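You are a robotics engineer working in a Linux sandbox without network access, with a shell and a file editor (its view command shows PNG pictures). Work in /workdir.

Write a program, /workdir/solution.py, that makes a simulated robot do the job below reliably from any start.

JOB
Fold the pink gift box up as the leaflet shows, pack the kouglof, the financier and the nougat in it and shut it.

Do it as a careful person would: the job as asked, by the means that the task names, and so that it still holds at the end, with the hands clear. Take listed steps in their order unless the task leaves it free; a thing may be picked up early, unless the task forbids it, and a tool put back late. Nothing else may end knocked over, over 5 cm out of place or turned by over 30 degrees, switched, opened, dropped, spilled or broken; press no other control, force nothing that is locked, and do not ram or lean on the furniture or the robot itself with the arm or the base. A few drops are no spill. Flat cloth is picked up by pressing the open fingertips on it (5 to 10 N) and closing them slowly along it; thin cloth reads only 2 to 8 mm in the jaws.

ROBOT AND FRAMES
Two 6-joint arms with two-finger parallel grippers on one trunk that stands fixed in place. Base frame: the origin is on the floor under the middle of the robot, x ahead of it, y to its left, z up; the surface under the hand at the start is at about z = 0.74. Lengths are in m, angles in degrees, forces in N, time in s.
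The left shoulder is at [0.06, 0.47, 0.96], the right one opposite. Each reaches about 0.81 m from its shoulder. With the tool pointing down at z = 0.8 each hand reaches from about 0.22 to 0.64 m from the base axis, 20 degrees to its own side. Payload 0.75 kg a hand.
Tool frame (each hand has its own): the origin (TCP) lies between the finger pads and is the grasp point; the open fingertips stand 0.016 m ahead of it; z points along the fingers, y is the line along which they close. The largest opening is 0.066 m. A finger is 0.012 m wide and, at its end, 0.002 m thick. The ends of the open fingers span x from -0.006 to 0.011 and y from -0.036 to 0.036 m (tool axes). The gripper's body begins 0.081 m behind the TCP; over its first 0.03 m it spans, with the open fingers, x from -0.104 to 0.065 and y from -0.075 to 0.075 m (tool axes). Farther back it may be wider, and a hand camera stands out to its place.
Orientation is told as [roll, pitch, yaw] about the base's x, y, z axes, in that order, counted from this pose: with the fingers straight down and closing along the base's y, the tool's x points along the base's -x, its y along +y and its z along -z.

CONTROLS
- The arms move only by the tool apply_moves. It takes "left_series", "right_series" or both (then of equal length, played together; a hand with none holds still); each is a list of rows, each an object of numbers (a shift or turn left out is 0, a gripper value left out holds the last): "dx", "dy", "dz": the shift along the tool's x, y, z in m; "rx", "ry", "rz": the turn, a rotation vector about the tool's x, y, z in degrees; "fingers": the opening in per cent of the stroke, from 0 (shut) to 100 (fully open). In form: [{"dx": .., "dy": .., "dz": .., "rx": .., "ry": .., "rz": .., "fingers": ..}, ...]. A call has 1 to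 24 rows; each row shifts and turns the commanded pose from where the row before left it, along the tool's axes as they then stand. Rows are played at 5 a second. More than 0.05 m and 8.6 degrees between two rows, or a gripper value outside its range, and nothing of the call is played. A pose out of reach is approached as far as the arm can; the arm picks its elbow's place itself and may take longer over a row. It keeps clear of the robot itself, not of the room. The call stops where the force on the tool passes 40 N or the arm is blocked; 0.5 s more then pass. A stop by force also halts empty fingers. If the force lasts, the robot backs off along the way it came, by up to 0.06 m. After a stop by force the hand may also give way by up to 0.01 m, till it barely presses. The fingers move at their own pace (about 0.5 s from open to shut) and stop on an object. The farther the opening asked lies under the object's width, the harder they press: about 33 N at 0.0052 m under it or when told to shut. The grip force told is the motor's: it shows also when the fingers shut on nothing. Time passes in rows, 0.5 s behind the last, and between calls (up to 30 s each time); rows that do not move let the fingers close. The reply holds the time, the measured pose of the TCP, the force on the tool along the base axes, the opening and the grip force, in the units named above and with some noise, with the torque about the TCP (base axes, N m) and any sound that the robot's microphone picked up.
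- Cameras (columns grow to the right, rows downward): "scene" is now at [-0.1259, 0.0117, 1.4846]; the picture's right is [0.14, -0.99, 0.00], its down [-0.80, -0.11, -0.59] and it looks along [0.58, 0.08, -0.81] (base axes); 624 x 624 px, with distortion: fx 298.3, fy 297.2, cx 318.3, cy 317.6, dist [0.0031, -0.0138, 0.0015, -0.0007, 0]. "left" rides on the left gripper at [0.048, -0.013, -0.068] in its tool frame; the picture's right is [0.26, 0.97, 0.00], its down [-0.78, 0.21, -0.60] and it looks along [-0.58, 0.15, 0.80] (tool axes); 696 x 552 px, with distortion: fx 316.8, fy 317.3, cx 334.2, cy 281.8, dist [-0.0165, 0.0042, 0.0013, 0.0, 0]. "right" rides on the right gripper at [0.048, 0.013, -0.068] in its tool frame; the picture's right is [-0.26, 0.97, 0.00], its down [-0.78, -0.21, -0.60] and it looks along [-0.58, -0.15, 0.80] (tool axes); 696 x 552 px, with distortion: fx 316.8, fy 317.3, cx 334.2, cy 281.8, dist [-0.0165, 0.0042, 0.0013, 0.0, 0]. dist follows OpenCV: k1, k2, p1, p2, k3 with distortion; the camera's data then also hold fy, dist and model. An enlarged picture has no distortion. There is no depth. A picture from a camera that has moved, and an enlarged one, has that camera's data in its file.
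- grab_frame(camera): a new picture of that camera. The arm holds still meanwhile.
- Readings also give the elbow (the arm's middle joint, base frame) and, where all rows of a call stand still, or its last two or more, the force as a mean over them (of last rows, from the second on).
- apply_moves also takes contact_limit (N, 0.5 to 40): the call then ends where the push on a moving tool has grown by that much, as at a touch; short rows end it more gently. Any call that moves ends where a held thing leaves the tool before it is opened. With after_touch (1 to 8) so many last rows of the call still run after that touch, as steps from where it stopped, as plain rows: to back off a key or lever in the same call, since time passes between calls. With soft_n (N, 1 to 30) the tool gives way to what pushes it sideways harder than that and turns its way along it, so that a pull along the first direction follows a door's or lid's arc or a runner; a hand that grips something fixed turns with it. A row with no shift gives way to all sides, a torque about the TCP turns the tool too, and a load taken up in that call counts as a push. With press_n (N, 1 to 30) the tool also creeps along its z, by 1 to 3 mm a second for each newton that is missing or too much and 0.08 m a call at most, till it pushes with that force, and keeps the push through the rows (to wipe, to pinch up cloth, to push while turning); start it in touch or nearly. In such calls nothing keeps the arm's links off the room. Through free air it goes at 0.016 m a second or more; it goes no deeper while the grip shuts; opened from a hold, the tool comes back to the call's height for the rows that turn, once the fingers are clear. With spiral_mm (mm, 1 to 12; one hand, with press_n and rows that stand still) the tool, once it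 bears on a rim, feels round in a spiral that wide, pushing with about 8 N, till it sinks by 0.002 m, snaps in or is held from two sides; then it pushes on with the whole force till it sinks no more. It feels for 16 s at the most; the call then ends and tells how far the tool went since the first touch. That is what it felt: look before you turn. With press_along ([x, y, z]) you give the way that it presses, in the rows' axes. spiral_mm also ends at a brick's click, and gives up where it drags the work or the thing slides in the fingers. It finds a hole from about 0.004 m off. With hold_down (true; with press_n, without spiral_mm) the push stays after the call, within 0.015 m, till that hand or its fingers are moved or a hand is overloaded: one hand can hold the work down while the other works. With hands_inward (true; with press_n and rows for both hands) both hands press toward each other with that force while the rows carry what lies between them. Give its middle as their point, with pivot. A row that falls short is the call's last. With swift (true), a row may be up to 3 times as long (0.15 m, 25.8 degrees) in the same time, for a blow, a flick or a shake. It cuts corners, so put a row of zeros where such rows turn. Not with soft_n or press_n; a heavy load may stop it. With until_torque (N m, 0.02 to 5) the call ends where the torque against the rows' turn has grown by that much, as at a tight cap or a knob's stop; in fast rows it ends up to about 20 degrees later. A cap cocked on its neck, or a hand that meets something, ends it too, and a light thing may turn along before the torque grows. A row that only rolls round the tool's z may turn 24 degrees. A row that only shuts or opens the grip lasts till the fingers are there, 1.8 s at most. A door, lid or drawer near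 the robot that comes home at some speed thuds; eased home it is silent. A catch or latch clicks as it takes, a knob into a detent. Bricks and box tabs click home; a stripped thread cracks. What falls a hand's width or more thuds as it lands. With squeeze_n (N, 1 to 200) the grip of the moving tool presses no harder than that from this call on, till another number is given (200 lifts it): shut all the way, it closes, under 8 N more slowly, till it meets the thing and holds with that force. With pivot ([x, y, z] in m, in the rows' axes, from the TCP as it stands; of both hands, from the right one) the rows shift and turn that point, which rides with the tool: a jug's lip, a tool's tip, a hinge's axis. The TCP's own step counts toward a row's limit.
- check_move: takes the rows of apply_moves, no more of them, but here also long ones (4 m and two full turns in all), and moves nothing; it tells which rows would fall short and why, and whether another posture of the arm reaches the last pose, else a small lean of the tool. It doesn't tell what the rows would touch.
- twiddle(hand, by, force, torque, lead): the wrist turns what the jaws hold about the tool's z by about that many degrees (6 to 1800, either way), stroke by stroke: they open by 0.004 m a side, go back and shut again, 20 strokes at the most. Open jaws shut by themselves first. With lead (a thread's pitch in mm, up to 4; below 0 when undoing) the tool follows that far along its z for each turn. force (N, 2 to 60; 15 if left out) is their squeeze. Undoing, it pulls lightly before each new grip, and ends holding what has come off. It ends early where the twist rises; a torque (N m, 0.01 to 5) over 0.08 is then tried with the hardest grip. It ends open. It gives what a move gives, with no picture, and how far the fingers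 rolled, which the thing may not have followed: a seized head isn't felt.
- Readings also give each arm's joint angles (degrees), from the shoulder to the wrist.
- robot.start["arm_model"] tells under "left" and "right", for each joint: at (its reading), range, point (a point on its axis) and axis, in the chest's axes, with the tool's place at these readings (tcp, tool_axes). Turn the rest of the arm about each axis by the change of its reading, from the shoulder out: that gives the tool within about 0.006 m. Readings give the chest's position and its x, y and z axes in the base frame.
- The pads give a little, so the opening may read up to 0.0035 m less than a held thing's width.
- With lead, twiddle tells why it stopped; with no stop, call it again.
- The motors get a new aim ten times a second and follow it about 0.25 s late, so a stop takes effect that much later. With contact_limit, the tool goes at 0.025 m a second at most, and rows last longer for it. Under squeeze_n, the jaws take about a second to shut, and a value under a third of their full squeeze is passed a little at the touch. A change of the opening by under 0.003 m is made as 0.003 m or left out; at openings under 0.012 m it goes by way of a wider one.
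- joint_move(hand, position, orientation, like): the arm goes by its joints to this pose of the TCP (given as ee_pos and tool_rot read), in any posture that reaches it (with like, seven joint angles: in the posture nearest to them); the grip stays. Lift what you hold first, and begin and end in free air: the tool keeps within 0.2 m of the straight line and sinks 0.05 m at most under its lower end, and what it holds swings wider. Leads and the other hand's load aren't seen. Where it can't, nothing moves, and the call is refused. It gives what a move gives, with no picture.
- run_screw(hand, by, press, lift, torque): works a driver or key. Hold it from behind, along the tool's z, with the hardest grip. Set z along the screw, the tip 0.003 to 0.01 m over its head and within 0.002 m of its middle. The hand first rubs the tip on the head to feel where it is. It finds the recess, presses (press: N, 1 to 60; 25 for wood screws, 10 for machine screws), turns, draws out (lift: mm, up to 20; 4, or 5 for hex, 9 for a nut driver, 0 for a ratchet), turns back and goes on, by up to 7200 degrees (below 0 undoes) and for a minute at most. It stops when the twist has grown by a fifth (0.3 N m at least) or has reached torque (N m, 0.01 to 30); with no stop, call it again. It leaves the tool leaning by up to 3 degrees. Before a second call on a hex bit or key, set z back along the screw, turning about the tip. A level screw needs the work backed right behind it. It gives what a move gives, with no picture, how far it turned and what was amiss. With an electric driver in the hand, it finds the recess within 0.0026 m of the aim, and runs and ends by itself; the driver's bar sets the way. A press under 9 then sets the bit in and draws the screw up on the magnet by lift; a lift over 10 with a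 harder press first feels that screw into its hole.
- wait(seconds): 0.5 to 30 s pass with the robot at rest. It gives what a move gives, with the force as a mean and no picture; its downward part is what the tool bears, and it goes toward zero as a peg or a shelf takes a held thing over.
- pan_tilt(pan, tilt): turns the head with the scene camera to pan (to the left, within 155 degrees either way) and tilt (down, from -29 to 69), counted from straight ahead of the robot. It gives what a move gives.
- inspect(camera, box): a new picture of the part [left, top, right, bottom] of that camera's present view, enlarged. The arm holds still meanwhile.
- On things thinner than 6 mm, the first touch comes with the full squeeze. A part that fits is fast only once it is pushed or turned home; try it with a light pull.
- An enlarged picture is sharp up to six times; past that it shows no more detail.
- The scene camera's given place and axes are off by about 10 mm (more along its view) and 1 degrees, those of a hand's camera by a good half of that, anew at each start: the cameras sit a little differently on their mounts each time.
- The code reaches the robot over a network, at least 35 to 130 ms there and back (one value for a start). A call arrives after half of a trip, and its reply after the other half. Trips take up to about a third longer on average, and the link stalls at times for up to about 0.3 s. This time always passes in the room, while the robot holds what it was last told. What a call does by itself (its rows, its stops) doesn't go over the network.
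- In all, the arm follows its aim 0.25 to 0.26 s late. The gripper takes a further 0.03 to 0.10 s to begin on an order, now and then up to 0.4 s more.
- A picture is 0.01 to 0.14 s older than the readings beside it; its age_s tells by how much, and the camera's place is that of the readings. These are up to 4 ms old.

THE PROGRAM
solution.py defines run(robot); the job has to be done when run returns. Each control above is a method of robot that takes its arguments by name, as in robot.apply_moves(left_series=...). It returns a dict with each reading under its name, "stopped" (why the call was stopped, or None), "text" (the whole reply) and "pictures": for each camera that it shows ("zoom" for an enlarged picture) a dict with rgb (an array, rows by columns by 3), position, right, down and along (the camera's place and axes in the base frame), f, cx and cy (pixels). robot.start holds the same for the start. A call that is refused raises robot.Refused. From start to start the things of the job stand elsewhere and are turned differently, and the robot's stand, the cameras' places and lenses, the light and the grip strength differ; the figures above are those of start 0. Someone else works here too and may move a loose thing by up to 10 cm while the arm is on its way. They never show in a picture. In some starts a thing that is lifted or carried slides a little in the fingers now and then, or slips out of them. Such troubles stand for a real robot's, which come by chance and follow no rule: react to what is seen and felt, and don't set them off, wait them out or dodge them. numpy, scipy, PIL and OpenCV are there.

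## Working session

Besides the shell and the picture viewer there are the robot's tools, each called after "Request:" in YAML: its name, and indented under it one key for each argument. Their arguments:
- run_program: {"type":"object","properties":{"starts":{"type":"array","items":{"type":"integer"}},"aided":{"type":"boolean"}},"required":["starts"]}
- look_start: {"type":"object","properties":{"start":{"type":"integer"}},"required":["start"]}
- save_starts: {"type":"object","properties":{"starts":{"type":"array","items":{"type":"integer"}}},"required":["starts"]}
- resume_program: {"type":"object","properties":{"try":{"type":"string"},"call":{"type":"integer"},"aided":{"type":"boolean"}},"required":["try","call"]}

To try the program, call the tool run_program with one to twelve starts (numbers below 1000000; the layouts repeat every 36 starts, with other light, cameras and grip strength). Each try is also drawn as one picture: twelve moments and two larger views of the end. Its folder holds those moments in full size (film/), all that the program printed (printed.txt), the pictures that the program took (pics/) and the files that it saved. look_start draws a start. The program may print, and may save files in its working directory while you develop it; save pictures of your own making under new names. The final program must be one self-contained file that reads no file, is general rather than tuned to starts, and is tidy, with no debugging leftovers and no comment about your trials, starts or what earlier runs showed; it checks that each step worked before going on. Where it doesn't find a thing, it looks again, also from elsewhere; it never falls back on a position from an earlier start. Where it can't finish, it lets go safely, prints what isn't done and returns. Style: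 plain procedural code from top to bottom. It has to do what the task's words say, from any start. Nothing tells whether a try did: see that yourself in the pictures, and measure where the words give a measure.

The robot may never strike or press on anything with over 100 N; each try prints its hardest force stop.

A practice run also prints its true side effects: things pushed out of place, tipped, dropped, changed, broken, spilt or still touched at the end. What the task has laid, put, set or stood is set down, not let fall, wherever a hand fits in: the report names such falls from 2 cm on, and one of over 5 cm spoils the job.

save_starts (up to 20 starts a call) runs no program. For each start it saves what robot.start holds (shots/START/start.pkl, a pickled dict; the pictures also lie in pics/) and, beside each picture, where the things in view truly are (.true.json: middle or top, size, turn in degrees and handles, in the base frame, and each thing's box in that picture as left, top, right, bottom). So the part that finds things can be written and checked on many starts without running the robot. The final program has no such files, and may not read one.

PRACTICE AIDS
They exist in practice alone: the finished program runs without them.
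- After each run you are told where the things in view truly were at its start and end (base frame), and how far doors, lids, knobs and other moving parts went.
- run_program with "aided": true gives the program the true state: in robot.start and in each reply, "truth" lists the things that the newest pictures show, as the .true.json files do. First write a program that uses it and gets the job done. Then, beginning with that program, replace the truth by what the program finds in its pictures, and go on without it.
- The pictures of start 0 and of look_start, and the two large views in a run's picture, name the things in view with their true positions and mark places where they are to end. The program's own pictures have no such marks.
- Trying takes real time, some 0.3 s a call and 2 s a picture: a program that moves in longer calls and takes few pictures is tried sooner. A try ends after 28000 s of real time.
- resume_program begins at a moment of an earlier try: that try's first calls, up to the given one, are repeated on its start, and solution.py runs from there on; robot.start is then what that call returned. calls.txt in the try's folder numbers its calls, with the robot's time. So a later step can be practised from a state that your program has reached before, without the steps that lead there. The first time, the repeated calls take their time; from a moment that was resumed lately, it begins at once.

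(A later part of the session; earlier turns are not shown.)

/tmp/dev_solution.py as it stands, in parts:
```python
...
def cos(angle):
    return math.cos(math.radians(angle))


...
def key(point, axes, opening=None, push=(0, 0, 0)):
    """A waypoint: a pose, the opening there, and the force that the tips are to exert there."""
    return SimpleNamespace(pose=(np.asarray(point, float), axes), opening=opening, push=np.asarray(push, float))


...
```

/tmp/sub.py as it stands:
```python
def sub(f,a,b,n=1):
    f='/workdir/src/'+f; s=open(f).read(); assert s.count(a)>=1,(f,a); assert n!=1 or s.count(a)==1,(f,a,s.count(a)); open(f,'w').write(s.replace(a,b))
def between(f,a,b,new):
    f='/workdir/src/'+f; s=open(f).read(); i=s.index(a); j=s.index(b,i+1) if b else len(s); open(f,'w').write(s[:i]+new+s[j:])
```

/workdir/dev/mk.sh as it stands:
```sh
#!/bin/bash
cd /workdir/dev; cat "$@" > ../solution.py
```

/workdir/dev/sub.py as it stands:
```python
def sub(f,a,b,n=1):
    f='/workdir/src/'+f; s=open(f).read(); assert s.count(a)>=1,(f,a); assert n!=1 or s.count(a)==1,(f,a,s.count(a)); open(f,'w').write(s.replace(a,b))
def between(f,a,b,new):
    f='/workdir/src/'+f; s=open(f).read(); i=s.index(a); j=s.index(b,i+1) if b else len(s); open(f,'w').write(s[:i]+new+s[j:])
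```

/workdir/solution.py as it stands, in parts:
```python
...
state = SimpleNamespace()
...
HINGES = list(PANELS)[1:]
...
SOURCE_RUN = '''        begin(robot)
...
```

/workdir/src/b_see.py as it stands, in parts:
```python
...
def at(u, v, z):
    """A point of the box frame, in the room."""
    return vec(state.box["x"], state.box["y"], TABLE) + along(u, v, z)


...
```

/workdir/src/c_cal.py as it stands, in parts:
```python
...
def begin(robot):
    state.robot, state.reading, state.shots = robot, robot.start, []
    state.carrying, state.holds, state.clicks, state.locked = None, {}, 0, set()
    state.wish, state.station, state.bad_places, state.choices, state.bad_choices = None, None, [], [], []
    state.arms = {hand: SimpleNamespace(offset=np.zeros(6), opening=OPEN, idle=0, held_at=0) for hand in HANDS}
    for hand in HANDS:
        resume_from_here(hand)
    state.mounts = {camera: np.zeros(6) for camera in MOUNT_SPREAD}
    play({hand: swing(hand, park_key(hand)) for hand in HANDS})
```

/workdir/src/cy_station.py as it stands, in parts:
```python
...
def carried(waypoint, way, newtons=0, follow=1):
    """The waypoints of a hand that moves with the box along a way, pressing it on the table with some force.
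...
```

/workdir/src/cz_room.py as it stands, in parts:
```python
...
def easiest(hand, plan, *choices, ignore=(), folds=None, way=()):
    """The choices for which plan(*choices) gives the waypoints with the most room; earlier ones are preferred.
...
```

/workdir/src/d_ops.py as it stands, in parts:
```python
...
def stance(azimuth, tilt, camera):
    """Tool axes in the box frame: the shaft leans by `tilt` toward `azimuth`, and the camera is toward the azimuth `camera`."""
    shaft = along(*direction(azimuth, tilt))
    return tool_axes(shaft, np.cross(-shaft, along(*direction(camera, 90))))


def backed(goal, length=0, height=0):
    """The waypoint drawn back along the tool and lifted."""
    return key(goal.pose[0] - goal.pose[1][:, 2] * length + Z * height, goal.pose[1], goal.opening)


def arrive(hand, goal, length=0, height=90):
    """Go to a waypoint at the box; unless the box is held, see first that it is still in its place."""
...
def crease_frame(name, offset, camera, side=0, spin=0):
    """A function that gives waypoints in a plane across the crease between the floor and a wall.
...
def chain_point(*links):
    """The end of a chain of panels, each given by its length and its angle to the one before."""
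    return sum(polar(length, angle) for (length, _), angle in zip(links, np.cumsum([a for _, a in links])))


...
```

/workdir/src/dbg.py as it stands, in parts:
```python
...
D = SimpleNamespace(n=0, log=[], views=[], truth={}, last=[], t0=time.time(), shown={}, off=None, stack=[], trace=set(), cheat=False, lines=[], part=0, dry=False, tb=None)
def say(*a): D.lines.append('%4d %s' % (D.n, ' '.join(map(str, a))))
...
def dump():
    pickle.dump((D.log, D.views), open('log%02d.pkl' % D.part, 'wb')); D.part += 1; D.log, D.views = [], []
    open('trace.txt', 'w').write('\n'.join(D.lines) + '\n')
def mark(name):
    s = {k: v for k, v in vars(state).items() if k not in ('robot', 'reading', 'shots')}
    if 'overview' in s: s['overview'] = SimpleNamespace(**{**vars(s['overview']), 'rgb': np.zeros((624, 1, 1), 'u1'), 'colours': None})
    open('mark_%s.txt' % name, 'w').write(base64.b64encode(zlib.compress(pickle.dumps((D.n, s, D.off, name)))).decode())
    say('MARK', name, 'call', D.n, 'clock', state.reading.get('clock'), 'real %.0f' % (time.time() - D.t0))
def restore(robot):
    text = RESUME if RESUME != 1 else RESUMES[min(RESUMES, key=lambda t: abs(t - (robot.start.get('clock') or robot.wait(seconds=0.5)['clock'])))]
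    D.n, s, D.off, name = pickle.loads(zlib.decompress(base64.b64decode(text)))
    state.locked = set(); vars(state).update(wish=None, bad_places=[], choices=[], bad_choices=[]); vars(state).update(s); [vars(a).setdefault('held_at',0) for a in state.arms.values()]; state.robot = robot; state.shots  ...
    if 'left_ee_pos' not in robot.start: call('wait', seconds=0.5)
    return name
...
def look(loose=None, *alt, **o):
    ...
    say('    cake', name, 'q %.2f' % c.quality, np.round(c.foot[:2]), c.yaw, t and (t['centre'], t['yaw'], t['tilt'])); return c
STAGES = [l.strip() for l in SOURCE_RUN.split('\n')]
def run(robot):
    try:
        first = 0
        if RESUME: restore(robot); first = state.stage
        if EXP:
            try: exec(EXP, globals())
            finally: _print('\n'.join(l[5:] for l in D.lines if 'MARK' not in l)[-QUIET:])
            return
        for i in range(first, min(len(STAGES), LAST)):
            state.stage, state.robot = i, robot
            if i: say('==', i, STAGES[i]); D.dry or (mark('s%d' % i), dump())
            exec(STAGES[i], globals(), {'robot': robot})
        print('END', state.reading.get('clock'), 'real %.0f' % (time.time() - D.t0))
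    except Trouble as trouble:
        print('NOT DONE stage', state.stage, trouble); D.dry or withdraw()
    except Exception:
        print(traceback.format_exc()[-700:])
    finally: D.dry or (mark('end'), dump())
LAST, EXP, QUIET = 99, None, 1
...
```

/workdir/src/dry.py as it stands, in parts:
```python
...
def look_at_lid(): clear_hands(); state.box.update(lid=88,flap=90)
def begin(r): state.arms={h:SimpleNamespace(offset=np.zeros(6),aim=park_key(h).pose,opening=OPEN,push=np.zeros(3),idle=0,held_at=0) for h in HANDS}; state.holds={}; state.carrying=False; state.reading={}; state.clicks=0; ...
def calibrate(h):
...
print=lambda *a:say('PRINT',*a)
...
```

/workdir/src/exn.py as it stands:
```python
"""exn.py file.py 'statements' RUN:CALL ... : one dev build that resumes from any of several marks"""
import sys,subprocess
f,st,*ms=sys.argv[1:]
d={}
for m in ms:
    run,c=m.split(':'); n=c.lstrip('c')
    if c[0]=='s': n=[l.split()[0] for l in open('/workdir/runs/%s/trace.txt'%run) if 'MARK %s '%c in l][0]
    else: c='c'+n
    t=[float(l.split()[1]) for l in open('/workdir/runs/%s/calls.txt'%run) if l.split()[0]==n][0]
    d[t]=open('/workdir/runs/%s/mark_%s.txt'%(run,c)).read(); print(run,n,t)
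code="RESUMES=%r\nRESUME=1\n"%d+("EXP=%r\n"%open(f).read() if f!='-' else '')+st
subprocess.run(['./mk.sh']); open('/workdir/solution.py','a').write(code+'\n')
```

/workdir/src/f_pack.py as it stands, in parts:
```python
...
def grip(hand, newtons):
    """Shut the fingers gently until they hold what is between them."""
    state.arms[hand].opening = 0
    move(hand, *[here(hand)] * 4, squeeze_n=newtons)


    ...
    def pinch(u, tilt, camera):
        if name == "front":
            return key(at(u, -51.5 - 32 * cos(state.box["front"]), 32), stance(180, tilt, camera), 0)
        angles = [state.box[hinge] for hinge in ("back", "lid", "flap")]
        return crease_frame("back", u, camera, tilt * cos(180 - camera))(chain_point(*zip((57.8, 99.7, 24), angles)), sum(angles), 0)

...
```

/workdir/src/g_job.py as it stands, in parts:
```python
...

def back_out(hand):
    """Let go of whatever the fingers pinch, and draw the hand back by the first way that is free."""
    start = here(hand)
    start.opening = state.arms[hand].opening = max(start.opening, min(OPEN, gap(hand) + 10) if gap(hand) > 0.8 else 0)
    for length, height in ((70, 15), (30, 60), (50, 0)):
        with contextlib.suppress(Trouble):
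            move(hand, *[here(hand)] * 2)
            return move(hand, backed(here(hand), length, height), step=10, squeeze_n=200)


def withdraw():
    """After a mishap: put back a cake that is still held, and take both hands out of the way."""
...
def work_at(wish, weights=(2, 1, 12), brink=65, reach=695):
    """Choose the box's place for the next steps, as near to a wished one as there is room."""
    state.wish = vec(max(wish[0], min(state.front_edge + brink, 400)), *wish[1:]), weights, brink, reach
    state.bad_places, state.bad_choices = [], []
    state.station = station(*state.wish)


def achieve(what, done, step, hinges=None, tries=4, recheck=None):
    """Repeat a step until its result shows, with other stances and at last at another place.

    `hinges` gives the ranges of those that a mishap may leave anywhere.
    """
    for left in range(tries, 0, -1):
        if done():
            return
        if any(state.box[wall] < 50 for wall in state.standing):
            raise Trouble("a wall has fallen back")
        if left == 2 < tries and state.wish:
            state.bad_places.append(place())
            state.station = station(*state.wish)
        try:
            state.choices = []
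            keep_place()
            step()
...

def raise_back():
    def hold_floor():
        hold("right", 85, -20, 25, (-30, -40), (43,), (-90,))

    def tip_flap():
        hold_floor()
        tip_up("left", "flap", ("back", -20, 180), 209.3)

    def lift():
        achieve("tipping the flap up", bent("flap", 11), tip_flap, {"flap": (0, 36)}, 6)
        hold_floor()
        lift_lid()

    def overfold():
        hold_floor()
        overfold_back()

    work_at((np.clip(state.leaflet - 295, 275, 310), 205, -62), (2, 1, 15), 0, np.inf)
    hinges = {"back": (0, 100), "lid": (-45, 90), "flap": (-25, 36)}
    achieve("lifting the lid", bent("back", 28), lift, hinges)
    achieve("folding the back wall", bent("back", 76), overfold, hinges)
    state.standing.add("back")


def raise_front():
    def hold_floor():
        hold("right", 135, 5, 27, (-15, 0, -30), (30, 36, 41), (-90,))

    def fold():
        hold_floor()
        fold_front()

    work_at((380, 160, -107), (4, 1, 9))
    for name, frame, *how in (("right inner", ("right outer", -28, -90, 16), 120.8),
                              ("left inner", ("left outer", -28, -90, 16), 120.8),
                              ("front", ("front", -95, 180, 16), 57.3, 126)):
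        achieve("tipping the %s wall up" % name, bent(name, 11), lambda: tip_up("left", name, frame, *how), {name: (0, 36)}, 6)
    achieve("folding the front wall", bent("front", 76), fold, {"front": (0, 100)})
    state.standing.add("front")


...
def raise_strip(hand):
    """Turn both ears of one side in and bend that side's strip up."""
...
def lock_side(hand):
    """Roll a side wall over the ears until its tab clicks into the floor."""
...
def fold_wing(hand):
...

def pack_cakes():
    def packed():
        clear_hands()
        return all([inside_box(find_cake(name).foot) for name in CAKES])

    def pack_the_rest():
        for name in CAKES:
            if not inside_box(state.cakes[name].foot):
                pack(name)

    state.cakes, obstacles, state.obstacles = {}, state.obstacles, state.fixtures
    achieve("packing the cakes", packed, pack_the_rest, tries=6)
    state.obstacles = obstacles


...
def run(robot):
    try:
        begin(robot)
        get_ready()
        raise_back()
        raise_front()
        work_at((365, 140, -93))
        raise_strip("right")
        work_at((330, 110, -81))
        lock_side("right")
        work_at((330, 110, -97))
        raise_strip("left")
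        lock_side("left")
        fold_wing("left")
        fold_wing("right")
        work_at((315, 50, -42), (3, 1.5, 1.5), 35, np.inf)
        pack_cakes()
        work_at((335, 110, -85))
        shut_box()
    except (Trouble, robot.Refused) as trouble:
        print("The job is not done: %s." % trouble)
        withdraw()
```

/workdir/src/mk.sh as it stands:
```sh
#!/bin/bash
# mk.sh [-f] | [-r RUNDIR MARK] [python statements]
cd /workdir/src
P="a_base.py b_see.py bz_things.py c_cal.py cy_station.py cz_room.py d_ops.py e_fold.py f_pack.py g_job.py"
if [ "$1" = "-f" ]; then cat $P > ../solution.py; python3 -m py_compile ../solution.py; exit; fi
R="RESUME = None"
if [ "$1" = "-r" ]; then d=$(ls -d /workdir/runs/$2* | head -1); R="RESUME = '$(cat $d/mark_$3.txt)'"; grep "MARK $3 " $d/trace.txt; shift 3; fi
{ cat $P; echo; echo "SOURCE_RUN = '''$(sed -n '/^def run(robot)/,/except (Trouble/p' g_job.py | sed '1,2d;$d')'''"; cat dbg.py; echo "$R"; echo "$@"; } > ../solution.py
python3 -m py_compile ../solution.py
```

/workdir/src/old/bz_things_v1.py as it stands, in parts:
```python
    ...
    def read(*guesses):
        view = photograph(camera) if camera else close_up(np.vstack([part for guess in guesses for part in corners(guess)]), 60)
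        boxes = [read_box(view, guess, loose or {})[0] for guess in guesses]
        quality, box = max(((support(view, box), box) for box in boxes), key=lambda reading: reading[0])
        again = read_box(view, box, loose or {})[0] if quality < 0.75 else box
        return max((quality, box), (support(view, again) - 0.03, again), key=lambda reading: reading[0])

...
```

```bash
cd /workdir/src; cat > /tmp/e1.py <<'EOF'
exec(open('/tmp/sub.py').read())
sub('c_cal.py','state.carrying, state.holds, state.clicks, state.locked = None, {}, 0, set()','state.carrying, state.holds, state.clicks, state.locked, state.standing = None, {}, 0, set(), set()')
sub('dbg.py','state.locked = set(); vars','state.locked = set(); state.standing = set(); vars')
sub('dry.py','state.locked=set();','state.locked=set(); state.standing=set();')
sub('g_job.py','''    work_at((np.clip(state.leaflet - 295''','''    if "back" in state.standing:
        return
    work_at((np.clip(state.leaflet - 295''')
sub('g_job.py','''    work_at((380, 160, -107), (4, 1, 9))
''','''    if "front" in state.standing:
        return
    work_at((380, 160, -107), (4, 1, 9))
''')
sub('g_job.py','''def pack_cakes():''','''def fold_walls():
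    raise_back()
    raise_front()
    work_at((365, 140, -93))
    raise_strip("right")
    work_at((330, 110, -81))
    lock_side("right")
    work_at((330, 110, -97))
    raise_strip("left")
    lock_side("left")
    fold_wing("left")
    fold_wing("right")


def start_over(trouble):
    print("The folding is taken up anew: %s." % trouble)
    withdraw()
    look(suspects=HINGES)
    state.standing = {wall for wall in state.standing if state.box[wall] >= FALLEN}


def fold_box():
    """Fold the blank up; after a setback, go through the steps again and pass over those whose result still shows."""
    for _ in range(2):
        try:
            return fold_walls()
        except Trouble as trouble:
            start_over(trouble)
    fold_walls()


def pack_cakes():''')
between('g_job.py','        raise_back()\n        raise_front()\n        work_at((365','        work_at((315, 50','        fold_box()\n')
sub('g_job.py','state.box[wall] < 50 for','state.box[wall] < FALLEN for')
sub('g_job.py','''the job

def back_out''','''the job

FALLEN = 50


def back_out''')
sub('dbg.py',"STAGES = [l.strip() for l in SOURCE_RUN.split('\\n')]","STAGES = [l.strip() for l in SOURCE_RUN.replace('fold_box()', SOURCE_FOLD.strip()).split('\\n')]")
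between('dbg.py',"        for i in range(first, min(len(STAGES), LAST)):","        print('END'","""        i, again = first, 0
        while i < min(len(STAGES), LAST):
            state.stage, state.robot = i, robot
            if i: say('==', i, STAGES[i]); D.dry or (mark('s%d' % i if not again else 'r%d' % i), dump())
            try: exec(STAGES[i], globals(), {'robot': robot}); i += 1
            except Trouble as trouble:
                if not 2 <= i <= 12 or again == 2 or D.dry: raise
                again += 1; i = 2; start_over(trouble)
""")
sub('mk.sh','''cat dbg.py; echo''','''echo "SOURCE_FOLD = \'\'\'$(sed -n '/^def fold_walls/,/^$/p' g_job.py | sed '1d')\'\'\'"; cat dbg.py; echo''')
EOF
python3 /tmp/e1.py; ./mk.sh "D.trace=set(); LAST=99"; grep -n -A14 "^SOURCE_RUN" ../solution.py | head -30; tail -22 g_job.py; cat dry20.sh; timeout 500 python3 dry.py "(0,13)" | cut -c1-900
```

```text
2283:SOURCE_RUN = '''        begin(robot)
2284-        get_ready()
2285-        fold_box()
2286-        work_at((315, 50, -42), (3, 1.5, 1.5), 35, np.inf)
2287-        pack_cakes()
2288-        work_at((335, 110, -85))
2289-        shut_box()'''
2290-SOURCE_FOLD = '''    raise_back()
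2291-    raise_front()
2292-    work_at((365, 140, -93))
2293-    raise_strip("right")
2294-    work_at((330, 110, -81))
2295-    lock_side("right")
2296-    work_at((330, 110, -97))
2297-    raise_strip("left")

    hinges = {"lid": (-50, 93), "flap": (0, 100)}
    for _ in range(3):
        achieve("tucking the flap in", tucked, tuck, hinges, recheck=look_at_lid)
        press_lid()
        if state.box["lid"] > 82:
            return
    raise Trouble("the lid does not stay shut")


def run(robot):
    try:
        begin(robot)
        get_ready()
        fold_box()
        work_at((315, 50, -42), (3, 1.5, 1.5), 35, np.inf)
        pack_cakes()
        work_at((335, 110, -85))
        shut_box()
    except (Trouble, robot.Refused) as trouble:
        print("The job is not done: %s." % trouble)
        withdraw()
#!/bin/bash
cd /workdir/src; export OMP_NUM_THREADS=1 OPENBLAS_NUM_THREADS=1
(python3 dry.py "range(0,20,2)" > /tmp/d0.txt &  python3 dry.py "range(1,20,2)" > /tmp/d1.txt; wait); sort -n /tmp/d0.txt /tmp/d1.txt | sed 's/ c\[[^;]*;//g' | cut -c1-${1:-300}
0 ; s[310,205,-62] ; s[310,205,-62] ; c[,380,200,-107] ; carry:PRINT While tipping the right inner wall up: left unreachable [506. 203. 956.] in ['carry'] q [nan nan nan nan nan nan]. ; c[355,210,-93] ; c[330,120,-81] ; crease_top.r:r things 4 ; c[330,110,-97] ; c[305,70,-52] ; pack.financier:r box 3 ; c[335,110,-85] ; (23s)
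13 ; s[310,230,-52] ; s[300,235,-62] ; c[,380,200,-107] ; carry:PRINT While tipping the right inner wall up: left unreachable [506. 203. 956.] in ['carry'] q [nan nan nan nan nan nan]. ; c[345,180,-98] ; c[353,150,-81] ; c[343,120,-97] ; c[315,100,-42] ; pack.financier:r plat 0 ; pack.financier:move r set_down plat 0 ; c[343,130,-85] ; (21s)
```

```bash
cd /workdir/src; python3 sum.py 105 | cut -c1-420; grep -n "MARK s\|square_back\|pinch_wing\|PRINT" ../runs/105_start49/trace.txt | head -40;  grep -n "MARK s1[12]\|bend_wing\|pinch_wing\|PRINT" ../runs/105_start55/trace.txt | head
```

```text
start17 slide*4 carry*5 square_back.r*1 pack.kouglof*2 | 499:ri 40!15; 672:STOP(left); 738:While packing the cakes: the cake has slipped out of the fingers.; 826:STOP(left); 868:0.68
start36 slide*4 carry*3 square_back.r*6 withdraw*7 | 173:STOP(left); 233:rbe -17!-2; 244:front 58!0,back 12!38,rfe 48!0; 247:front 58!0,back 12!38,rfe 48!0; 252:front 58!0,back 11!38,rfe 47!0; 416:0.61front 128!82; 419:0.60front 127!82,back 8!23; 424:0.56front 126!82,back 7!23; 456:rbe 84!-1; 487:back -1!15; 488:back -1!15; 491:back -1!15; 499:While locking the right wall: the right arm does not reach [450. 42. 834.]
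start43 slide*6 tip.flap*4 tip.r.inner*2 carry*5 square_back.r*1 | 1003:STOP(left); 1048:0.67
start46 slide*4 withdraw*2 carry*5 square_back.r*1 | 157:STOP; 157:While lifting the lid: a move was stopped: stopped in row 1 (right hand): the force ; 230:STOP; 230:While tipping the right inner wall up: a move was stopped: stopped in row 13 (right ; 242:flap -28!17; 243:flap -28!17; 246:flap -29!17; 282:flap -38!17; 306:flap -38!17; 338:flap -36!17; 814:STOP(left); 839:0.65; 858:0.63
start49 slide*3 carry*7 fold_ear.r.back*2 square_back.r*1 crease_top.r*6 roll_over.r*6 square_back.l*5 crease_top.l*3 roll_over.l*2 | 504:STOP(left); 519:rfe 62!90; 531:rfe 62!90; 542:rfe 62!90; 552:rfe 62!90; 559:rfe 62!90; 574:rfe 62!90; 580:STOP(left); 581:STOP(left); 585:rfe 62!90; 596:rfe 62!90; 603:rfe 62!90; 614:rfe 62!90; 624:rfe 62!90; 629:rfe 61!90; 645:rfe 62!93,rt 25!46,ri 65!43; 654:rfe 61!87; 666:rfe 61
start51 slide*2 carry*5 square_back.r*1 | 439:rt 35!1,ri 10!40; 572:lt 35!57,li 43!24; 772:STOP(left); 818:0.66
start52 slide*3 tip.flap*2 carry*5 square_back.r*1 | 614:STOP(left); 795:STOP(left); 797:STOP(left); 839:0.65
start54 slide*5 tip.flap*2 withdraw*4 tip.front*2 fold_front*2 carry*5 square_back.r*1 | 267:STOP; 267:While tipping the right inner wall up: a move was stopped: stopped in row 5 (left ha; 300:STOP; 300:While tipping the right inner wall up: a move was stopped: stopped in row 10 (right ; 414:STOP; 414:While tipping the front wall up: a move was stopped: stopped in row 1 (left hand): t; 469:STOP; 469:While folding the
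start55 slide*3 withdraw*7 carry*6 fold_ear.r.back*3 square_back.r*1 crease_top.l*3 roll_over.l*2 | 74:While lifting the lid: the right arm does not reach [342. 161. 741.].; 397:While folding the right back ear: the right arm does not reach [438. 140. 751.].; 417:While folding the right back ear: the right arm does not reach [436. 141. 752.].; 641:STOP; 641:While locking the left wall: a move was stopped: stopped in 
2:   1 MARK s1 call 1 clock 3.2 real 2
8:  74 MARK s2 call 74 clock 115.0 real 138
33: 179 MARK s3 call 179 clock 277.2 real 417
59: 339 MARK s4 call 339 clock 502.4 real 735
61: 339 MARK s5 call 339 clock 502.4 real 735
87: 441 MARK s6 call 441 clock 700.4 real 1034
89: 441 MARK s7 call 441 clock 700.4 real 1034
98: 474 square_back right
115: 531 square_back left
136: 603 square_back left
156: 676 square_back left
179: 761 square_back left
198: 835 square_back left
216: 900 MARK s8 call 900 clock 1539.2 real 2150
218: 900 MARK s9 call 900 clock 1539.2 real 2150
234: 962 MARK s10 call 962 clock 1660.3 real 2312
247:1037 PRINT While locking the left wall: a move was stopped: stopped in row 5 (left hand): the force on the tool passed its limit at 40 N (the readings are from after the stop); the commanded pose is now the measured one.
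261:1090 MARK s11 call 1090 clock 1887.2 real 2590
266:1120 pinch_wing left
270:1130 MARK s12 call 1130 clock 1955.2 real 2673
277:1158 pinch_wing right
281:1168 MARK s13 call 1168 clock 2022.0 real 2757
283:1168 MARK s14 call 1168 clock 2022.0 real 2757
303:1269 MARK s15 call 1269 clock 2184.6 real 2919
305:1269 MARK s16 call 1269 clock 2184.6 real 2919
326:1347 PRINT END 2307.3 real 3079
11:  74 PRINT While lifting the lid: the right arm does not reach [342. 161. 741.].
63: 397 PRINT While folding the right back ear: the right arm does not reach [438. 140. 751.].
69: 417 PRINT While folding the right back ear: the right arm does not reach [436. 141. 752.].
131: 641 PRINT While locking the left wall: a move was stopped: stopped in row 11 (left hand): the force on the tool passed its limit at 52 N (the readings are from after the stop) (hand on the robot's body); the commanded pose is now the measured one.
138: 676 PRINT While locking the left wall: a move was stopped: stopped in row 2 (left hand): the force on the tool passed its limit at 41 N (the readings are from after the stop); the commanded pose is now the measured one.
152: 735 MARK s11 call 735 clock 1357.3 real 1997
153: 735 bend_wing left
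156: 743 pinch_wing left
160: 753 MARK s12 call 753 clock 1396.6 real 2054
162: 769 bend_wing right
```

```bash
cd /workdir/src; cat f_pack.py
```

```text
# ---------------------------------------------------------------- carrying, packing and shutting

PLACES = {"financier": (-53, 11), "kouglof": (-2, 13), "nougat": (51, 15)}
LIKENESS = {"financier": 0.8, "kouglof": 0.6, "nougat": 0.84}


def grip(hand, newtons):
    """Shut the fingers gently until they hold what is between them."""
    state.arms[hand].opening = 0
    move(hand, *[here(hand)] * 4, squeeze_n=newtons)


def carry(goal):
    """Pinch the front wall, or the lid's flap as long as that wall is down, and slide the box to a new place."""
    name = "front" if state.box["front"] > 60 else "flap"
    clear_hands()
    look({"front": (65, 98)} if name == "front" else {"lid": (-45, 30), "flap": (-10, 36)})
    way = route(goal)

    def pinch(u, tilt, camera):
        if name == "front":
            return key(at(u, -51.5 - 32 * cos(state.box["front"]), 32), stance(180, tilt, camera), 0)
        angles = [state.box[hinge] for hinge in ("back", "lid", "flap")]
        return crease_frame("back", u, camera, tilt * cos(180 - camera))(chain_point(*zip((57.8, 99.7, 24), angles)), sum(angles), 0)

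    def plan(*how):
        return [backed(pinch(*how), 55)] + carried(pinch(*how), way[::2])

    keys = plan(*easiest("left", plan, (-40, 40), (0, 15), (180, 0), ignore=[name], way=way[::2]))[1:]
    arrive("left", key(*keys[0].pose, 34), 55, 0)
    grip("left", 12)
    if gap("left") < 0.8:
        raise Trouble("the card is not between the fingers")
    move("left", *keys[1:], keys[-1], step=12, angle=4)
    state.box.update(zip(("x", "y", "yaw"), goal))
    move("left", *[key(*keys[-1].pose, 24)] * 2, backed(key(*keys[-1].pose, 24), 70), squeeze_n=200)
    clear_hands()
    look()


def inside_box(foot):
    """Whether a cake's foot is on the box's floor."""
    u, v, _ = (foot - at(0, 0, 0)) @ turn(Z, state.box["yaw"])
    return abs(u) < 95 and abs(v) < 48


def sighted(view, name, near, reach):
    """Whether a picture shows a cake within `reach` of a place or where it last was; if so, its place is noted."""
    cakes = [match_cake(view, name, match_cake(view, name, vec(*near[:2], DISH_TOP), reach).foot, 8)]
    if name in state.cakes:
        cakes.append(match_cake(view, name, state.cakes[name].foot, 14))
        cakes[-1].quality += 0.11
    cake = max(cakes, key=lambda cake: cake.quality)
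    if cake.quality > LIKENESS[name]:
        state.cakes[name] = cake
    return cake.quality > LIKENESS[name]


def overlook(point):
    """A picture by the right hand's camera of a place on the table."""
    def plan(azimuth, tilt, spin):
        axes = tool_axes(direction(azimuth, tilt), direction(spin, 90))
        return [key(point - 120 * axes @ unit((-0.3, 0, 0.95)), axes, OPEN)]

    travel("right", plan(*easiest("right", plan, range(0, 360, 45), (15, 30), range(0, 360, 90)))[0])
    view = photograph("right")
    clear_hands()
    return view


def find_cake(name):
    """Look for a cake where it last was, on the dish and in the box, by the head and then by the hand, and at last all around."""
    def from_head(near):
        return close_up(rectangle(vec(*near[:2], DISH_TOP), 250, 250, 0), 40)

    likely = [state.dish.mean(0), at(0, 0, 0)]
    last = [state.cakes[name].foot] if name in state.cakes else []
    around = [vec(x, y, TABLE) for x in (340, 540) for y in (-300, -100, 100, 300)]
    for picture, places in ((from_head, last + likely), (overlook, likely), (from_head, around)):
        if any(sighted(picture(near), name, near, 125) for near in places):
            return state.cakes[name]
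    raise Trouble("the %s is not in sight" % name)


def cake_points(name):
    cake, (length, width, height) = state.cakes[name], CAKES[name]
    points = np.concatenate([filled(cake.foot + Z * z, length, width, cake.yaw, 6) for z in (height / 2, height)])
    return points[np.hypot(*(points - cake.foot).T[:2]) < (24 if name == "kouglof" else 40)]


def cake_key(foot, azimuth, tilt, flip, opening):
    """The waypoint at which the fingers are around a cake that stands on `foot`."""
    shaft = direction(azimuth, tilt)
    return key(foot + Z * (4 + TIP_HALF_WIDTH * sin(tilt)) - 7 * shaft * (1, 1, 0),
               tool_axes(shaft, flip * direction(azimuth + 90, 90)), opening)


def plan_cake(name):
    """The waypoints at the cake and at its place in the box that leave the hand most room."""
    cake, width, cloud = state.cakes[name], CAKES[name][1], box_points()
    others = np.concatenate([cake_points(other) for other in state.cakes if other != name] + [np.zeros((0, 3))])

    def best(point, azimuths, tilt, flip, openings):
        keys = [cake_key(point, azimuth, tilt, flip, min(OPEN, width + more)) for azimuth in azimuths for more in openings]
        costs = [strain("right", [k, backed(k, 0, 35), backed(k, 0, 70)], cloud, 12)
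                 + 8 * max(0, 5 - distance_to_hand(k, others)) ** 2 - k.opening for k in keys]
        return min(costs), keys[int(np.argmin(costs))]

    grips = cake.yaw + np.arange(0, 360, {"financier": 180, "kouglof": 30, "nougat": 90}[name])
    options = [(a + b + tilt / 2, taken, given) for tilt in range(6, 39, 4) for flip in (1, -1)
               for a, taken in [best(cake.foot, grips, tilt, flip, (20, 14, 9))]
               for b, given in [best(at(*PLACES[name], CARD + 1), state.box["yaw"] + vec(-90, -80, -100, -70), tilt, flip, (7,))]]
    return min(options, key=lambda option: option[0])[1:]


def hover_over(name):
    """Bring the right hand over a cake, going by its own camera; return the waypoints for taking and for giving."""
    for _ in range(3):
        taken, given = plan_cake(name)
        travel("right", backed(key(*taken.pose, OPEN), 0, 50))
        settle("right")
        view, planned = photograph("right"), state.cakes[name]
        for other, known in state.cakes.items():
            sighted(view, other, known.foot, 110)
        if state.cakes[name] is planned:
            raise Trouble("the %s is not under the hand" % name)
        if np.linalg.norm(state.cakes[name].foot - planned.foot) < 15:
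            return plan_cake(name)
    raise Trouble("the %s does not keep its place" % name)


def set_down(goal):
    """Lower the cake in the right hand to a waypoint and let go of it."""
    shut = key(*goal.pose, 0)
    travel("right", backed(shut, 0, 76))
    settle("right")
    move("right", backed(shut, 0, 8), step=12)
    settle("right")
    move("right", shut, step=4)
    state.carrying, state.arms["right"].opening = None, goal.opening
    move("right", goal, goal, goal)
    move("right", backed(goal, 0, 76), step=15, squeeze_n=200)


def pack(name):
    """Take a cake and set it down in the box."""
    hand, width = "right", CAKES[name][1]
    taken, given = hover_over(name)
    travel(hand, backed(taken, 0, 35))
    settle(hand)
    move(hand, taken, step=12)
    settle(hand)
    move(hand, *[key(*taken.pose, width + 8)] * 2)
    grip(hand, 2.5)
    rest(0.5)
    if gap(hand) < 14:
        raise Trouble("the %s is not between the fingers" % name)
    state.carrying = SimpleNamespace(width=gap(hand), origin=taken)
    given.opening = min(OPEN, max(given.opening, gap(hand) + 7))
    move(hand, backed(here(hand), 0, 45), step=12)
    set_down(given)
    state.cakes[name].foot = at(*PLACES[name], CARD + 1)


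def hold_wall():
    """Press the box on the table at the top of its right wall, clear of the lid's way."""
    if holding("right", "wall"):
        return
    clear_hands()
    look()
    point = at(100, -15, 61)
    how = easiest("right", lambda *how: [key(point + Z * 5, stance(*how), 0)], (0, -15), (50, 56, 44), (0, 180),
                  folds={"lid": 20}, ignore=["right top", "right outer", "right inner", "right wing"])
    press("right", touching(point, stance(*how)), 20)
    state.holds["right"] = "wall"
    look()


def look_at_lid():
    """See from the side how the lid stands; from above, a lid that is ajar looks like a shut one."""
    def plan(azimuth, tilt):
        axes = stance(azimuth, tilt, azimuth)
        return [key(at(-70, 0, 75) - axes @ vec(-50, 0, 140), axes, OPEN)]

    clear_hands()
    travel("left", plan(*easiest("left", plan, (185, 200, 170), (45, 38, 30)))[0])
    look({"lid": (-50, 93), "flap": (0, 110)}, {"lid": 50, "flap": 42}, {"lid": 88, "flap": 92}, camera="left")


def shut_lid():
    """Bring the lid down by its flap, which the front fingertip steers in behind the front wall."""
    lid, flap = state.box["back"] + state.box["lid"] - 90, state.box["flap"]

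    def plan(offset, side, camera):
        w = crease_frame("back", offset, 180, side, camera)

        def on_flap(lid, flap, elevation, newtons=0, clear=0):
            point = vec(0, 57.8) + chain_point((99.7, 90 + lid), (36, flap)) + polar(1.5 + clear, lid + flap)
            return w(point, elevation, 60, -1, polar(newtons, 265 + lid))

        def on_lid(lid, reach, newtons):
            return w(vec(0, 57.8) + polar(reach, 90 + lid) + polar(1.5, lid), 92, OPEN, 1, (0, -newtons))

        way = ((0, flap + 12, 80, 2), (15, 88, 82, 5), (30, 106, 85, 6), (45, 117, 88, 7))
        return [on_flap(lid, flap, 80, 0, 6), *[on_flap(max(how[0], min(lid, 50) - 5), *how[1:]) for how in way],
                on_flap(55, 122, 92, 8), on_flap(60, 121, 95, 8), on_flap(65, 117, 97, 8),
                on_lid(74, 46, 9), on_lid(82, 50, 10), on_lid(89, 52, 10)]

    keys = plan(*easiest("left", plan, (50, 40, 30), (8, 0, 16), (180, 0), ignore=[*LID_PARTS, "front"]))
    arrive("left", keys[0], 50, 0)
    move("left", *keys[1:-5], step=6)
    move("left", *keys[-5:-2], step=4)
    move("right", backed(here("right"), 20, 6), backed(here("right"), 60, 20), step=8)
    state.holds.clear()
    move("left", *keys[-2:], keys[-1], step=4)
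    move("left", backed(here("left"), 0, 40), step=10)
    state.box.update(lid=60, flap=60)
    look_at_lid()


def press_lid():
    """Press the lid home at its front edge."""
    def touch(*how):
        return touching(at(0, -38, 60), stance(*how))

    press("left", touch(*easiest("left", lambda *how: [backed(touch(*how), 0, 3)], (180,), (8, 16), (180, 0, 90))), 10)
    rest(3)
    look_at_lid()
```

```bash
cd /workdir/src; cat > /tmp/e1.py <<'EOF'
exec(open('/tmp/sub.py').read())
between('f_pack.py','    def pinch(u, tilt, camera):','    grip("left", 12)','''    def pinch(u, tilt, camera, steeper):
        if name == "front":
            return key(at(u, -51.5 - 32 * cos(state.box["front"]), 32), stance(180, tilt, camera), 0)
        angles = [state.box[hinge] for hinge in ("back", "lid", "flap")]
        w = crease_frame("back", u, camera, tilt * cos(180 - camera))
        return w(chain_point(*zip((57.8, 99.7, 24), angles)), sum(angles) + steeper, 0)

    def plan(*how):
        track = carried(pinch(*how), way[::2])
        return [backed(pinch(*how), 50), backed(track[-1], 50)] + track

    keys = plan(*easiest("left", plan, (-40, 40), (0, 15), (180, 0), (0, 14) if name == "flap" else (0,), ignore=[name], way=way[::2]))[2:]
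    arrive("left", key(*keys[0].pose, 34), 50, 0)
''')
sub('f_pack.py','backed(key(*keys[-1].pose, 24), 70), squeeze_n=200)','backed(key(*keys[-1].pose, 24), 50), squeeze_n=200)')
EOF
python3 /tmp/e1.py; grep -n -A32 "^def easiest" cz_room.py;  ./mk.sh "D.trace=set(); LAST=99"; ./dry20.sh 420
```

```text
83:def easiest(hand, plan, *choices, ignore=(), folds=None, way=()):
84-    """The choices for which plan(*choices) gives the waypoints with the most room; earlier ones are preferred.
85-
86-    If the box goes along with the last waypoints, `way` holds its place for each of them.
87-    """
88-    cloud, moved = box_points(folds, ignore), [box_points(dict(zip(("x", "y", "yaw"), stop)), ignore) for stop in way]
89-    options, best = list(itertools.product(*choices)), (np.inf, None)
90-    for rank, option in enumerate(options):
91-        toll = 8 * rank / len(options) + 40 * ((hand, plan.__qualname__, option) in state.bad_choices)
92-        if toll < best[0]:
93-            best = min(best, (toll + strain(hand, plan(*option), cloud, moved=moved), option))
94-    state.choices.append((hand, plan.__qualname__, best[1]))
95-    return best[1]
96-
97-
98-def travel(hand, goal):
99-    """Go to a waypoint through free air, over or around whatever is in the way."""
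100-    anchor(hand)
101-    state.arms[hand].sag = np.zeros(6)
102-    start, cloud, routes = here(hand), box_points(), []
103-    for rise, toward, bow in ((0, 0, 0), (0, 40, 0), (0, 0, 60), (0, 0, 120), (40, 0, 0), (40, 0, 100), (50, 50, 0),
104-                              (100, 0, 0), (100, 100, 0), (150, 60, 0), (170, 170, 0), (230, 0, 0)):
105-        top = max(start.pose[0][2], goal.pose[0][2]) + rise
106-        way = [key(k.pose[0] + Z * (top - k.pose[0][2]) * (rise > 0) + vec(-0.3, 0.4 * HANDS[hand], 0) * toward
107-                   * (k.pose[0][0] > 300), k.pose[1], goal.opening) for k in (start, goal)]
108-        if bow:
109-            point, axes = forward(hand, np.nan_to_num(inverse(hand, way[0].pose) + inverse(hand, way[1].pose)) / 2)
110-            way.insert(1, key((point[0] - bow, point[1], top), axes, goal.opening))
111-        if all(reachable(hand, k.pose) for k in (*way, goal)):
112-            rows = [row for a, b in zip([start] + way, way + [goal]) for row in joint_rows(hand, a, b)] or [goal]
113-            routes.append((strain(hand, rows, cloud, 0) + 2 * len(rows), len(routes), rows))
114-    if not routes:
115-        raise Trouble("the %s arm does not reach %s" % (hand, np.round(goal.pose[0])))
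0 ; s[310,205,-62] ; s[310,205,-62] ; crease_top.r:r things 4 ; pack.financier:r box 3 ; (24s)
1 ; s[310,145,-62] ; (21s)
2 ; s[310,125,-62] ; (21s)
3 ; s[310,205,-62] ; crease_top.r:r things 5 ; pack.financier:r box 2 ; (22s)
4 ; s[310,195,-62] ; (22s)
5 ; s[310,195,-62] ; (21s)
6 ; s[310,165,-62] ; (21s)
7 ; s[,290,180,-112] ; s[280,195,-62] ; s[280,195,-62] ; (24s)
8 ; s[310,205,-62] ; (21s)
9 ; s[310,190,-94] ; s[310,205,-62] ; pack.financier:r box 2 ; (24s)
10 ; s[280,195,-62] ; (22s)
11 ; s[310,205,-62] ; pack.kouglof:r q6 2 ; pack.kouglof:move r set_down q6 1 ; (21s)
12 ; s[310,195,-62] ; (22s)
13 ; s[310,230,-52] ; s[300,235,-62] ; pack.financier:r plat 0 ; pack.financier:move r set_down plat 0 ; (24s)
14 ; s[310,205,-62] ; (22s)
15 ; s[310,210,-62] ; crease_top.r:r things 1 ; crease_top.r:move r arrive things 1 ; pack.financier:r box 2 ; pack.nougat:r box -1 ; (22s)
16 ; s[310,250,-92] ; s[310,215,-62] ; fold_ear.r.front:move r fold_ear things -0 ; crease_top.r:r things 4 ; pack.financier:r box 2 ; pack.kouglof:r box 2 ; pack.nougat:r box -1 ; (24s)
17 ; s[,290,180,-117] ; s[280,195,-62] ; s[280,195,-62] ; (25s)
18 ; s[310,225,-62] ; s[310,225,-62] ; crease_top.r:r things 0 ; crease_top.r:move r arrive things 0 ; pack.financier:r box 2 ; pack.kouglof:r box 2 ; (24s)
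19 ; s[310,225,-62] ; crease_top.r:r things 1 ; crease_top.r:move r arrive things 1 ; carry:r q6 2 ; pack.financier:r box 2 ; pack.kouglof:r box 2 ; pack.nougat:r box -1 ; carry:l box 4 ; (24s)
```

```bash
cd /workdir/src; grep -n "MARK s1[12]\|MARK s7" ../runs/105_start55/trace.txt; python3 exn.py - "D.trace=set(); LAST=9" 105_start49:s7
```

```text
86: 470 MARK s7 call 470 clock 835.5 real 1250
152: 735 MARK s11 call 735 clock 1357.3 real 1997
160: 753 MARK s12 call 753 clock 1396.6 real 2054
105_start49 441 700.4
```

Request:
resume_program:
  try: "105_start49"
  call: 441
  aided: true

```text
start 49: the program ran to its end; ended at 1174 s after 267 calls; force stops 0; side effects: wj parcel is still touched; picture: runs/109_start49/film.png
truly, at the start (base frame, m): pink gift box middle [0.455, 0.234, 0.741], turned -52.0 degrees; kouglof middle [0.574, -0.133, 0.755], turned 65.0 degrees; pink gift box inside top [0.459, 0.237, 0.743], turned -52.0 degrees; financier middle [0.502, -0.099, 0.753], turned 65.0 degrees; nougat middle [0.43, -0.064, 0.754], turned 65.0 degrees; pink gift box front wall middle [0.392, 0.185, 0.741], turned to 0.0 degrees (shut 90.0, open 0.0); pink gift box left front ear middle [0.315, 0.285, 0.741], turned to -0.0 degrees (shut 90.0, open 0.0); pink gift box right front ear middle [0.472, 0.085, 0.741], turned to -0.0 degrees (shut 90.0, open 0.0); pink gift box left outer wall middle [0.37, 0.342, 0.741], turned to -0.0 degrees (shut 90.0, open 0.0); pink gift box left wall top middle [0.35, 0.368, 0.741], turned to -0.0 degrees (shut 90.0, open 0.0); pink gift box left inner wall middle [0.331, 0.392, 0.741], turned to -0.0 degrees (shut 90.0, open 0.0); pink gift box right outer wall middle [0.541, 0.126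, 0.741], turned to -0.0 degrees (shut 90.0, open 0.0); pink gift box back wall middle [0.519, 0.284, 0.741], turned to -0.0 degrees (shut 90.0, open 0.0); pink gift box left back ear middle [0.439, 0.383, 0.741], turned to 0.0 degrees (shut 90.0, open 0.0); pink gift box right wall top middle [0.561, 0.101, 0.741], turned to -0.0 degrees (shut 90.0, open 0.0); pink gift box right inner wall middle [0.58, 0.076, 0.741], turned to 0.0 degrees (shut 90.0, open 0.0)
truly, at the end (base frame, m): pink gift box middle [0.336, 0.165, 0.741], turned -80.0 degrees; pink gift box inside top [0.34, 0.166, 0.743], turned -80.0 degrees; financier middle [0.502, -0.099, 0.753], turned 65.0 degrees; nougat middle [0.43, -0.064, 0.754], turned 65.0 degrees; pink gift box left back ear middle [0.348, 0.275, 0.77], turned to 87.7 degrees (shut 90.0, open 0.0); pink gift box right wall top middle [0.354, 0.062, 0.8], turned to 86.6 degrees (shut 90.0, open 0.0); pink gift box left outer wall middle [0.313, 0.301, 0.742], turned to 0.1 degrees (shut 90.0, open 0.0); pink gift box left front ear middle [0.26, 0.282, 0.769], turned to -7.4 degrees (shut 90.0, open 0.0); pink gift box right lid wing middle [0.422, 0.06, 0.848], turned to 0.1 degrees (shut 90.0, open 0.0); pink gift box right inner wall middle [0.353, 0.065, 0.772], turned to 92.7 degrees (shut 90.0, open 0.0); pink gift box right outer wall middle [0.354, 0.058, 0.771], turned to 89.5 degrees (shut 90.0, open 0.0); pink gift box front wall middle [0.284, 0.157, 0.77], turned to 88.4 degrees (shut 90.0, open 0.0); pink gift box right front ear middle [0.324, 0.057, 0.77], turned to 89.4 degrees (shut 90.0, open 0.0); pink gift box right back ear middle [0.383, 0.067, 0.77], turned to 89.4 degrees (shut 90.0, open 0.0); pink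 gift box back wall middle [0.388, 0.174, 0.771], turned to 88.3 degrees (shut 90.0, open 0.0); pink gift box left wall top middle [0.308, 0.333, 0.742], turned to -0.1 degrees (shut 90.0, open 0.0)
truly, parts that move: pink gift box front wall turns from 90 (shut) to 0 (open) degrees: 0 at the start, 0 to 144.8 on the way, 88.4 at the end; pink gift box left front ear turns from 90 (shut) to 0 (open) degrees: -0 at the start, -19.2 to 0.1 on the way, -7.4 at the end; pink gift box right front ear turns from 90 (shut) to 0 (open) degrees: -0 at the start, -19.2 to 156.4 on the way, 89.4 at the end; pink gift box left outer wall turns from 90 (shut) to 0 (open) degrees: -0 at the start, -0.1 to 0.1 on the way, 0.1 at the end; pink gift box left wall top turns from 90 (shut) to 0 (open) degrees: -0 at the start, -0.3 to 0.2 on the way, -0.1 at the end; pink gift box left inner wall turns from 90 (shut) to 0 (open) degrees: -0 at the start, -0 to 42.4 on the way, 20.1 at the end; pink gift box right outer wall turns from 90 (shut) to 0 (open) degrees: -0 at the start, -0.1 to 91.4 on the way, 89.5 at the end; pink gift box back wall turns from 90 (shut) to 0 (open) degrees: -0 at the start, -0 to 146.8 on the way, 88.3 at the end
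#478 While standing the back wall up: the right arm does not reach [380.  77. 775.].
#708 END 1174.3 real 1526
```

```bash
cd /workdir/src; cat t.sh; ./t.sh 109_start49 441 710 200 | head -70
```

```text
#!/bin/bash
# t.sh RUN from to [width]
grep -v MARK /workdir/runs/$1/trace.txt | awk -v a=$2 -v b=$3 '$1>=a && $1<=b' | sed 's/  */ /g; s/stopped in row \([0-9]*\).*limit at/row \1/; s/(the readings.*//; s/; the commanded.*//' | cut -c1-${4:-150}
 441 == 7 lock_side("right")
 441 carry [337. 170. -81.]
 449 look (341 212 -92) front 82 back 74 lid -10 lfe -8 lbe -12 li 20 rfe 95 rbe 89 ro 36 ri 43 | q 0.94 E [-0.5 -4.6 -1.1]
 452 look (341 212 -92) rbe 85 | q 0.92 E [-0.7 -4.7 -1. ]
 455 grip l[-39 -56 34 e 2 0 2 F 0 0 -1 g2]
 471 pressed l[-63 -9 4 e 2 1 2 F 3 3 21 g0]
 472 square_back right
 472 plan r (35,1) | q2 -15 q3 0 box -14
 478 grip l[-63 -8 4 e 2 1 1 F 3 3 21 g0] r[105 33 34 e -0 2 -1 F -5 2 4 g2]
 478 PRINT While standing the back wall up: the right arm does not reach [380. 77. 775.].
 478 withdraw
 487 look (334 172 -81) front 86 | q 0.95 
 488 plan r (-45,26,180) | box -2
 502 pressed r[31 1 4 e 1 1 4 F 0 -1 22 g0]
 503 fold_ear left back
 509 peak (334 171 -81) lbe 148 ro 31 ri 36 l[-79 33 24 e 2 2 -2 F -1 -2 2 g0] r[30 2 4 e 1 1 4 F -0 0 25 g0]
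 512 look (334 171 -81) lbe 88 | q 0.97 
 528 pressed r[50 -5 4 e 1 -1 -0 F 1 0 22 g0]
 529 square_back left
 529 plan l (20,-1) | box -9
 534 grip l[-105 26 32 e 0 -4 -3 F 2 -1 2 g2] r[49 -5 4 e 1 -1 -0 F -3 3 17 g0]
 537 peak (331 168 -80) back 93 lbe 94 l[-102 14 20 e -0 -7 -6 F 3 5 6 g2] r[49 -6 4 e 1 -2 -0 F -3 1 18 g0]
 539 look (331 168 -80) back 84 lid -15 lbe 88 | q 0.95 
 547 look (330 166 -80) | q 0.95 
 557 pressed l[-65 -10 4 e 0 0 2 F 3 2 22 g0]
 558 crease_top right
 569 peak (329 167 -80) rfe 90 rbe 89 ro 88 rt 93 ri 32 l[-64 -9 4 e -0 0 1 F 3 0 24 g0] r[103 -8 61 e -1 -1 -1 F 5 -3 25 g0]
 571 look (329 167 -80) rbe 85 ro 51 rt 54 | q 0.95 
 571 roll_over right
 581 look (329 168 -80) ri 59 | q 0.95 ri 69!59
 588 look (328 169 -80) | q 0.97 
 589 plan r (-45,20,-90) | box -9
 592 look (328 169 -80) | q 0.96 rfe 53!89
 600 pressed r[50 -4 4 e 0 1 -0 F -9 6 20 g0]
 601 look (327 168 -80) ro 45 | q 0.96 rfe 53!89
 601 square_back left
 601 plan l (20,-1) | box -5
 607 grip l[-104 28 31 e 1 2 -1 F -0 -1 -0 g2] r[49 -3 4 e 1 1 -0 F -7 6 19 g0]
 610 peak (326 167 -79) back 93 lbe 96 rbe 88 l[-101 20 24 e 1 -2 -2 F -1 8 13 g2] r[50 -3 4 e 1 1 -0 F -6 3 20 g0]
 612 look (326 167 -79) back 84 lbe 88 rbe 85 | q 0.95 rfe 53!89
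 619 look (325 164 -79) | q 0.97 
 619 carry [337. 170. -81.]
 620 look (325 164 -79) | q 0.98 
 623 look (325 164 -79) | q 0.94 rfe 54!89
 625 grip l[-41 -56 29 e -1 -1 -3 F 1 1 4 g2]
 630 look (338 168 -81) | q 0.95 E [-0.2 -4.7 -1.1]
 631 look (338 168 -81) | q 0.98 E [-0.3 -4.7 -1.1]
 631 plan r (-45,20,90) | box -3
 635 look (338 168 -81) | q 0.97 E [-0.4 -4.8 -1.2] rfe 54!89
 642 pressed r[51 -4 4 e 1 0 1 F -4 2 22 g0]
 643 look (338 167 -81) | q 0.96 E [-0.7 -4.8 -1.1] rfe 55!89
 643 square_back left
 643 plan l (20,-1) | box -5
 651 grip l[-104 28 32 e 1 1 -0 F -1 -1 0 g2] r[50 -4 4 e 1 0 1 F -2 1 22 g0]
 654 peak (337 167 -81) back 93 lbe 96 rbe 88 l[-101 19 24 e 0 -2 -2 F 0 8 12 g2] r[50 -4 4 e 1 0 1 F -3 1 22 g0]
 656 look (336 167 -81) back 84 lbe 88 rbe 85 | q 0.95 rfe 54!89
 664 look (336 164 -81) | q 0.97 
 668 look (336 164 -81) | q 0.97 rfe 55!89
 672 pressed l[-68 -11 4 e -3 -2 0 F 0 -1 18 g0]
 673 look (336 164 -81) | q 0.96 rfe 55!89
 673 crease_top right
 688 peak (336 164 -81) rbe 88 ro 82 rt 95 ri 7 l[-68 -11 4 e -3 -1 0 F 1 1 18 g0] r[105 -8 61 e 1 -1 -2 F 5 -4 26 g0]
 690 look (336 164 -81) rbe 85 ro 52 rt 56 ri 33 | q 0.95 rfe 55!89 rt 39!56 ri 53!33
 690 roll_over right
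 697 heard: click
 699 look (336 166 -80) back 88 ro 90 rt 83 ri 96 | q 0.94 E [-0.6 -5. -1. ] rfe 164!89
 699 click_home right
 708 look (336 165 -80) rbe 89 rt 87 ri 93 | q 0.94 rfe 164!89
 708 == 8 work_at((330, 110, -97))
 708 PRINT END 1174.3 real 1526
```

```bash
cd /workdir/src; ./t.sh 105_start55 753 800 200 | head -30; python3 exn.py - "D.trace=set(); LAST=99" 105_start55:s12
```

```text
 753 look (324 147 -94) lw 103 | q 0.89 
 753 == 12 fold_wing("right")
 768 pressed l[-19 -8 5 e 0 0 1 F 2 0 22 g0]
 769 bend_wing right
 778 peak (323 143 -94) lid -18 rw 71 l[-20 -8 5 e -0 0 1 F 1 1 21 g0] r[103 60 121 e 3 4 1 F 7 -1 -0 g8]
 780 look (323 143 -94) rw 38 | q 0.84 
 780 pinch_wing right
 788 peak (334 153 -85) rw 106 l[-28 -2 5 e -8 6 1 F -3 1 23 g0] r[80 94 111 e 15 25 -4 F 11 -1 2 g4]
 790 look (334 153 -85) rw 60 | q 0.91 rw 96!60
 790 == 13 work_at((315, 50, -42), (3, 1.5, 1.5), 35, np.inf)
 790 == 14 pack_cakes()
 797 cake financier q 0.95 [ 398. -113.] 54 ([0.398, -0.114, 0.753], 53.0, 0)
 798 cake kouglof q 0.80 [ 462. -161.] 0 ([0.461, -0.163, 0.755], 53.0, 0)
 799 cake nougat q 0.97 [335. -66.] 54 ([0.334, -0.066, 0.754], 53.0, 0)
 799 carry [325. 100. -32.]
 800 look (332 153 -85) | q 0.94 
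105_start55 753 1396.7
```

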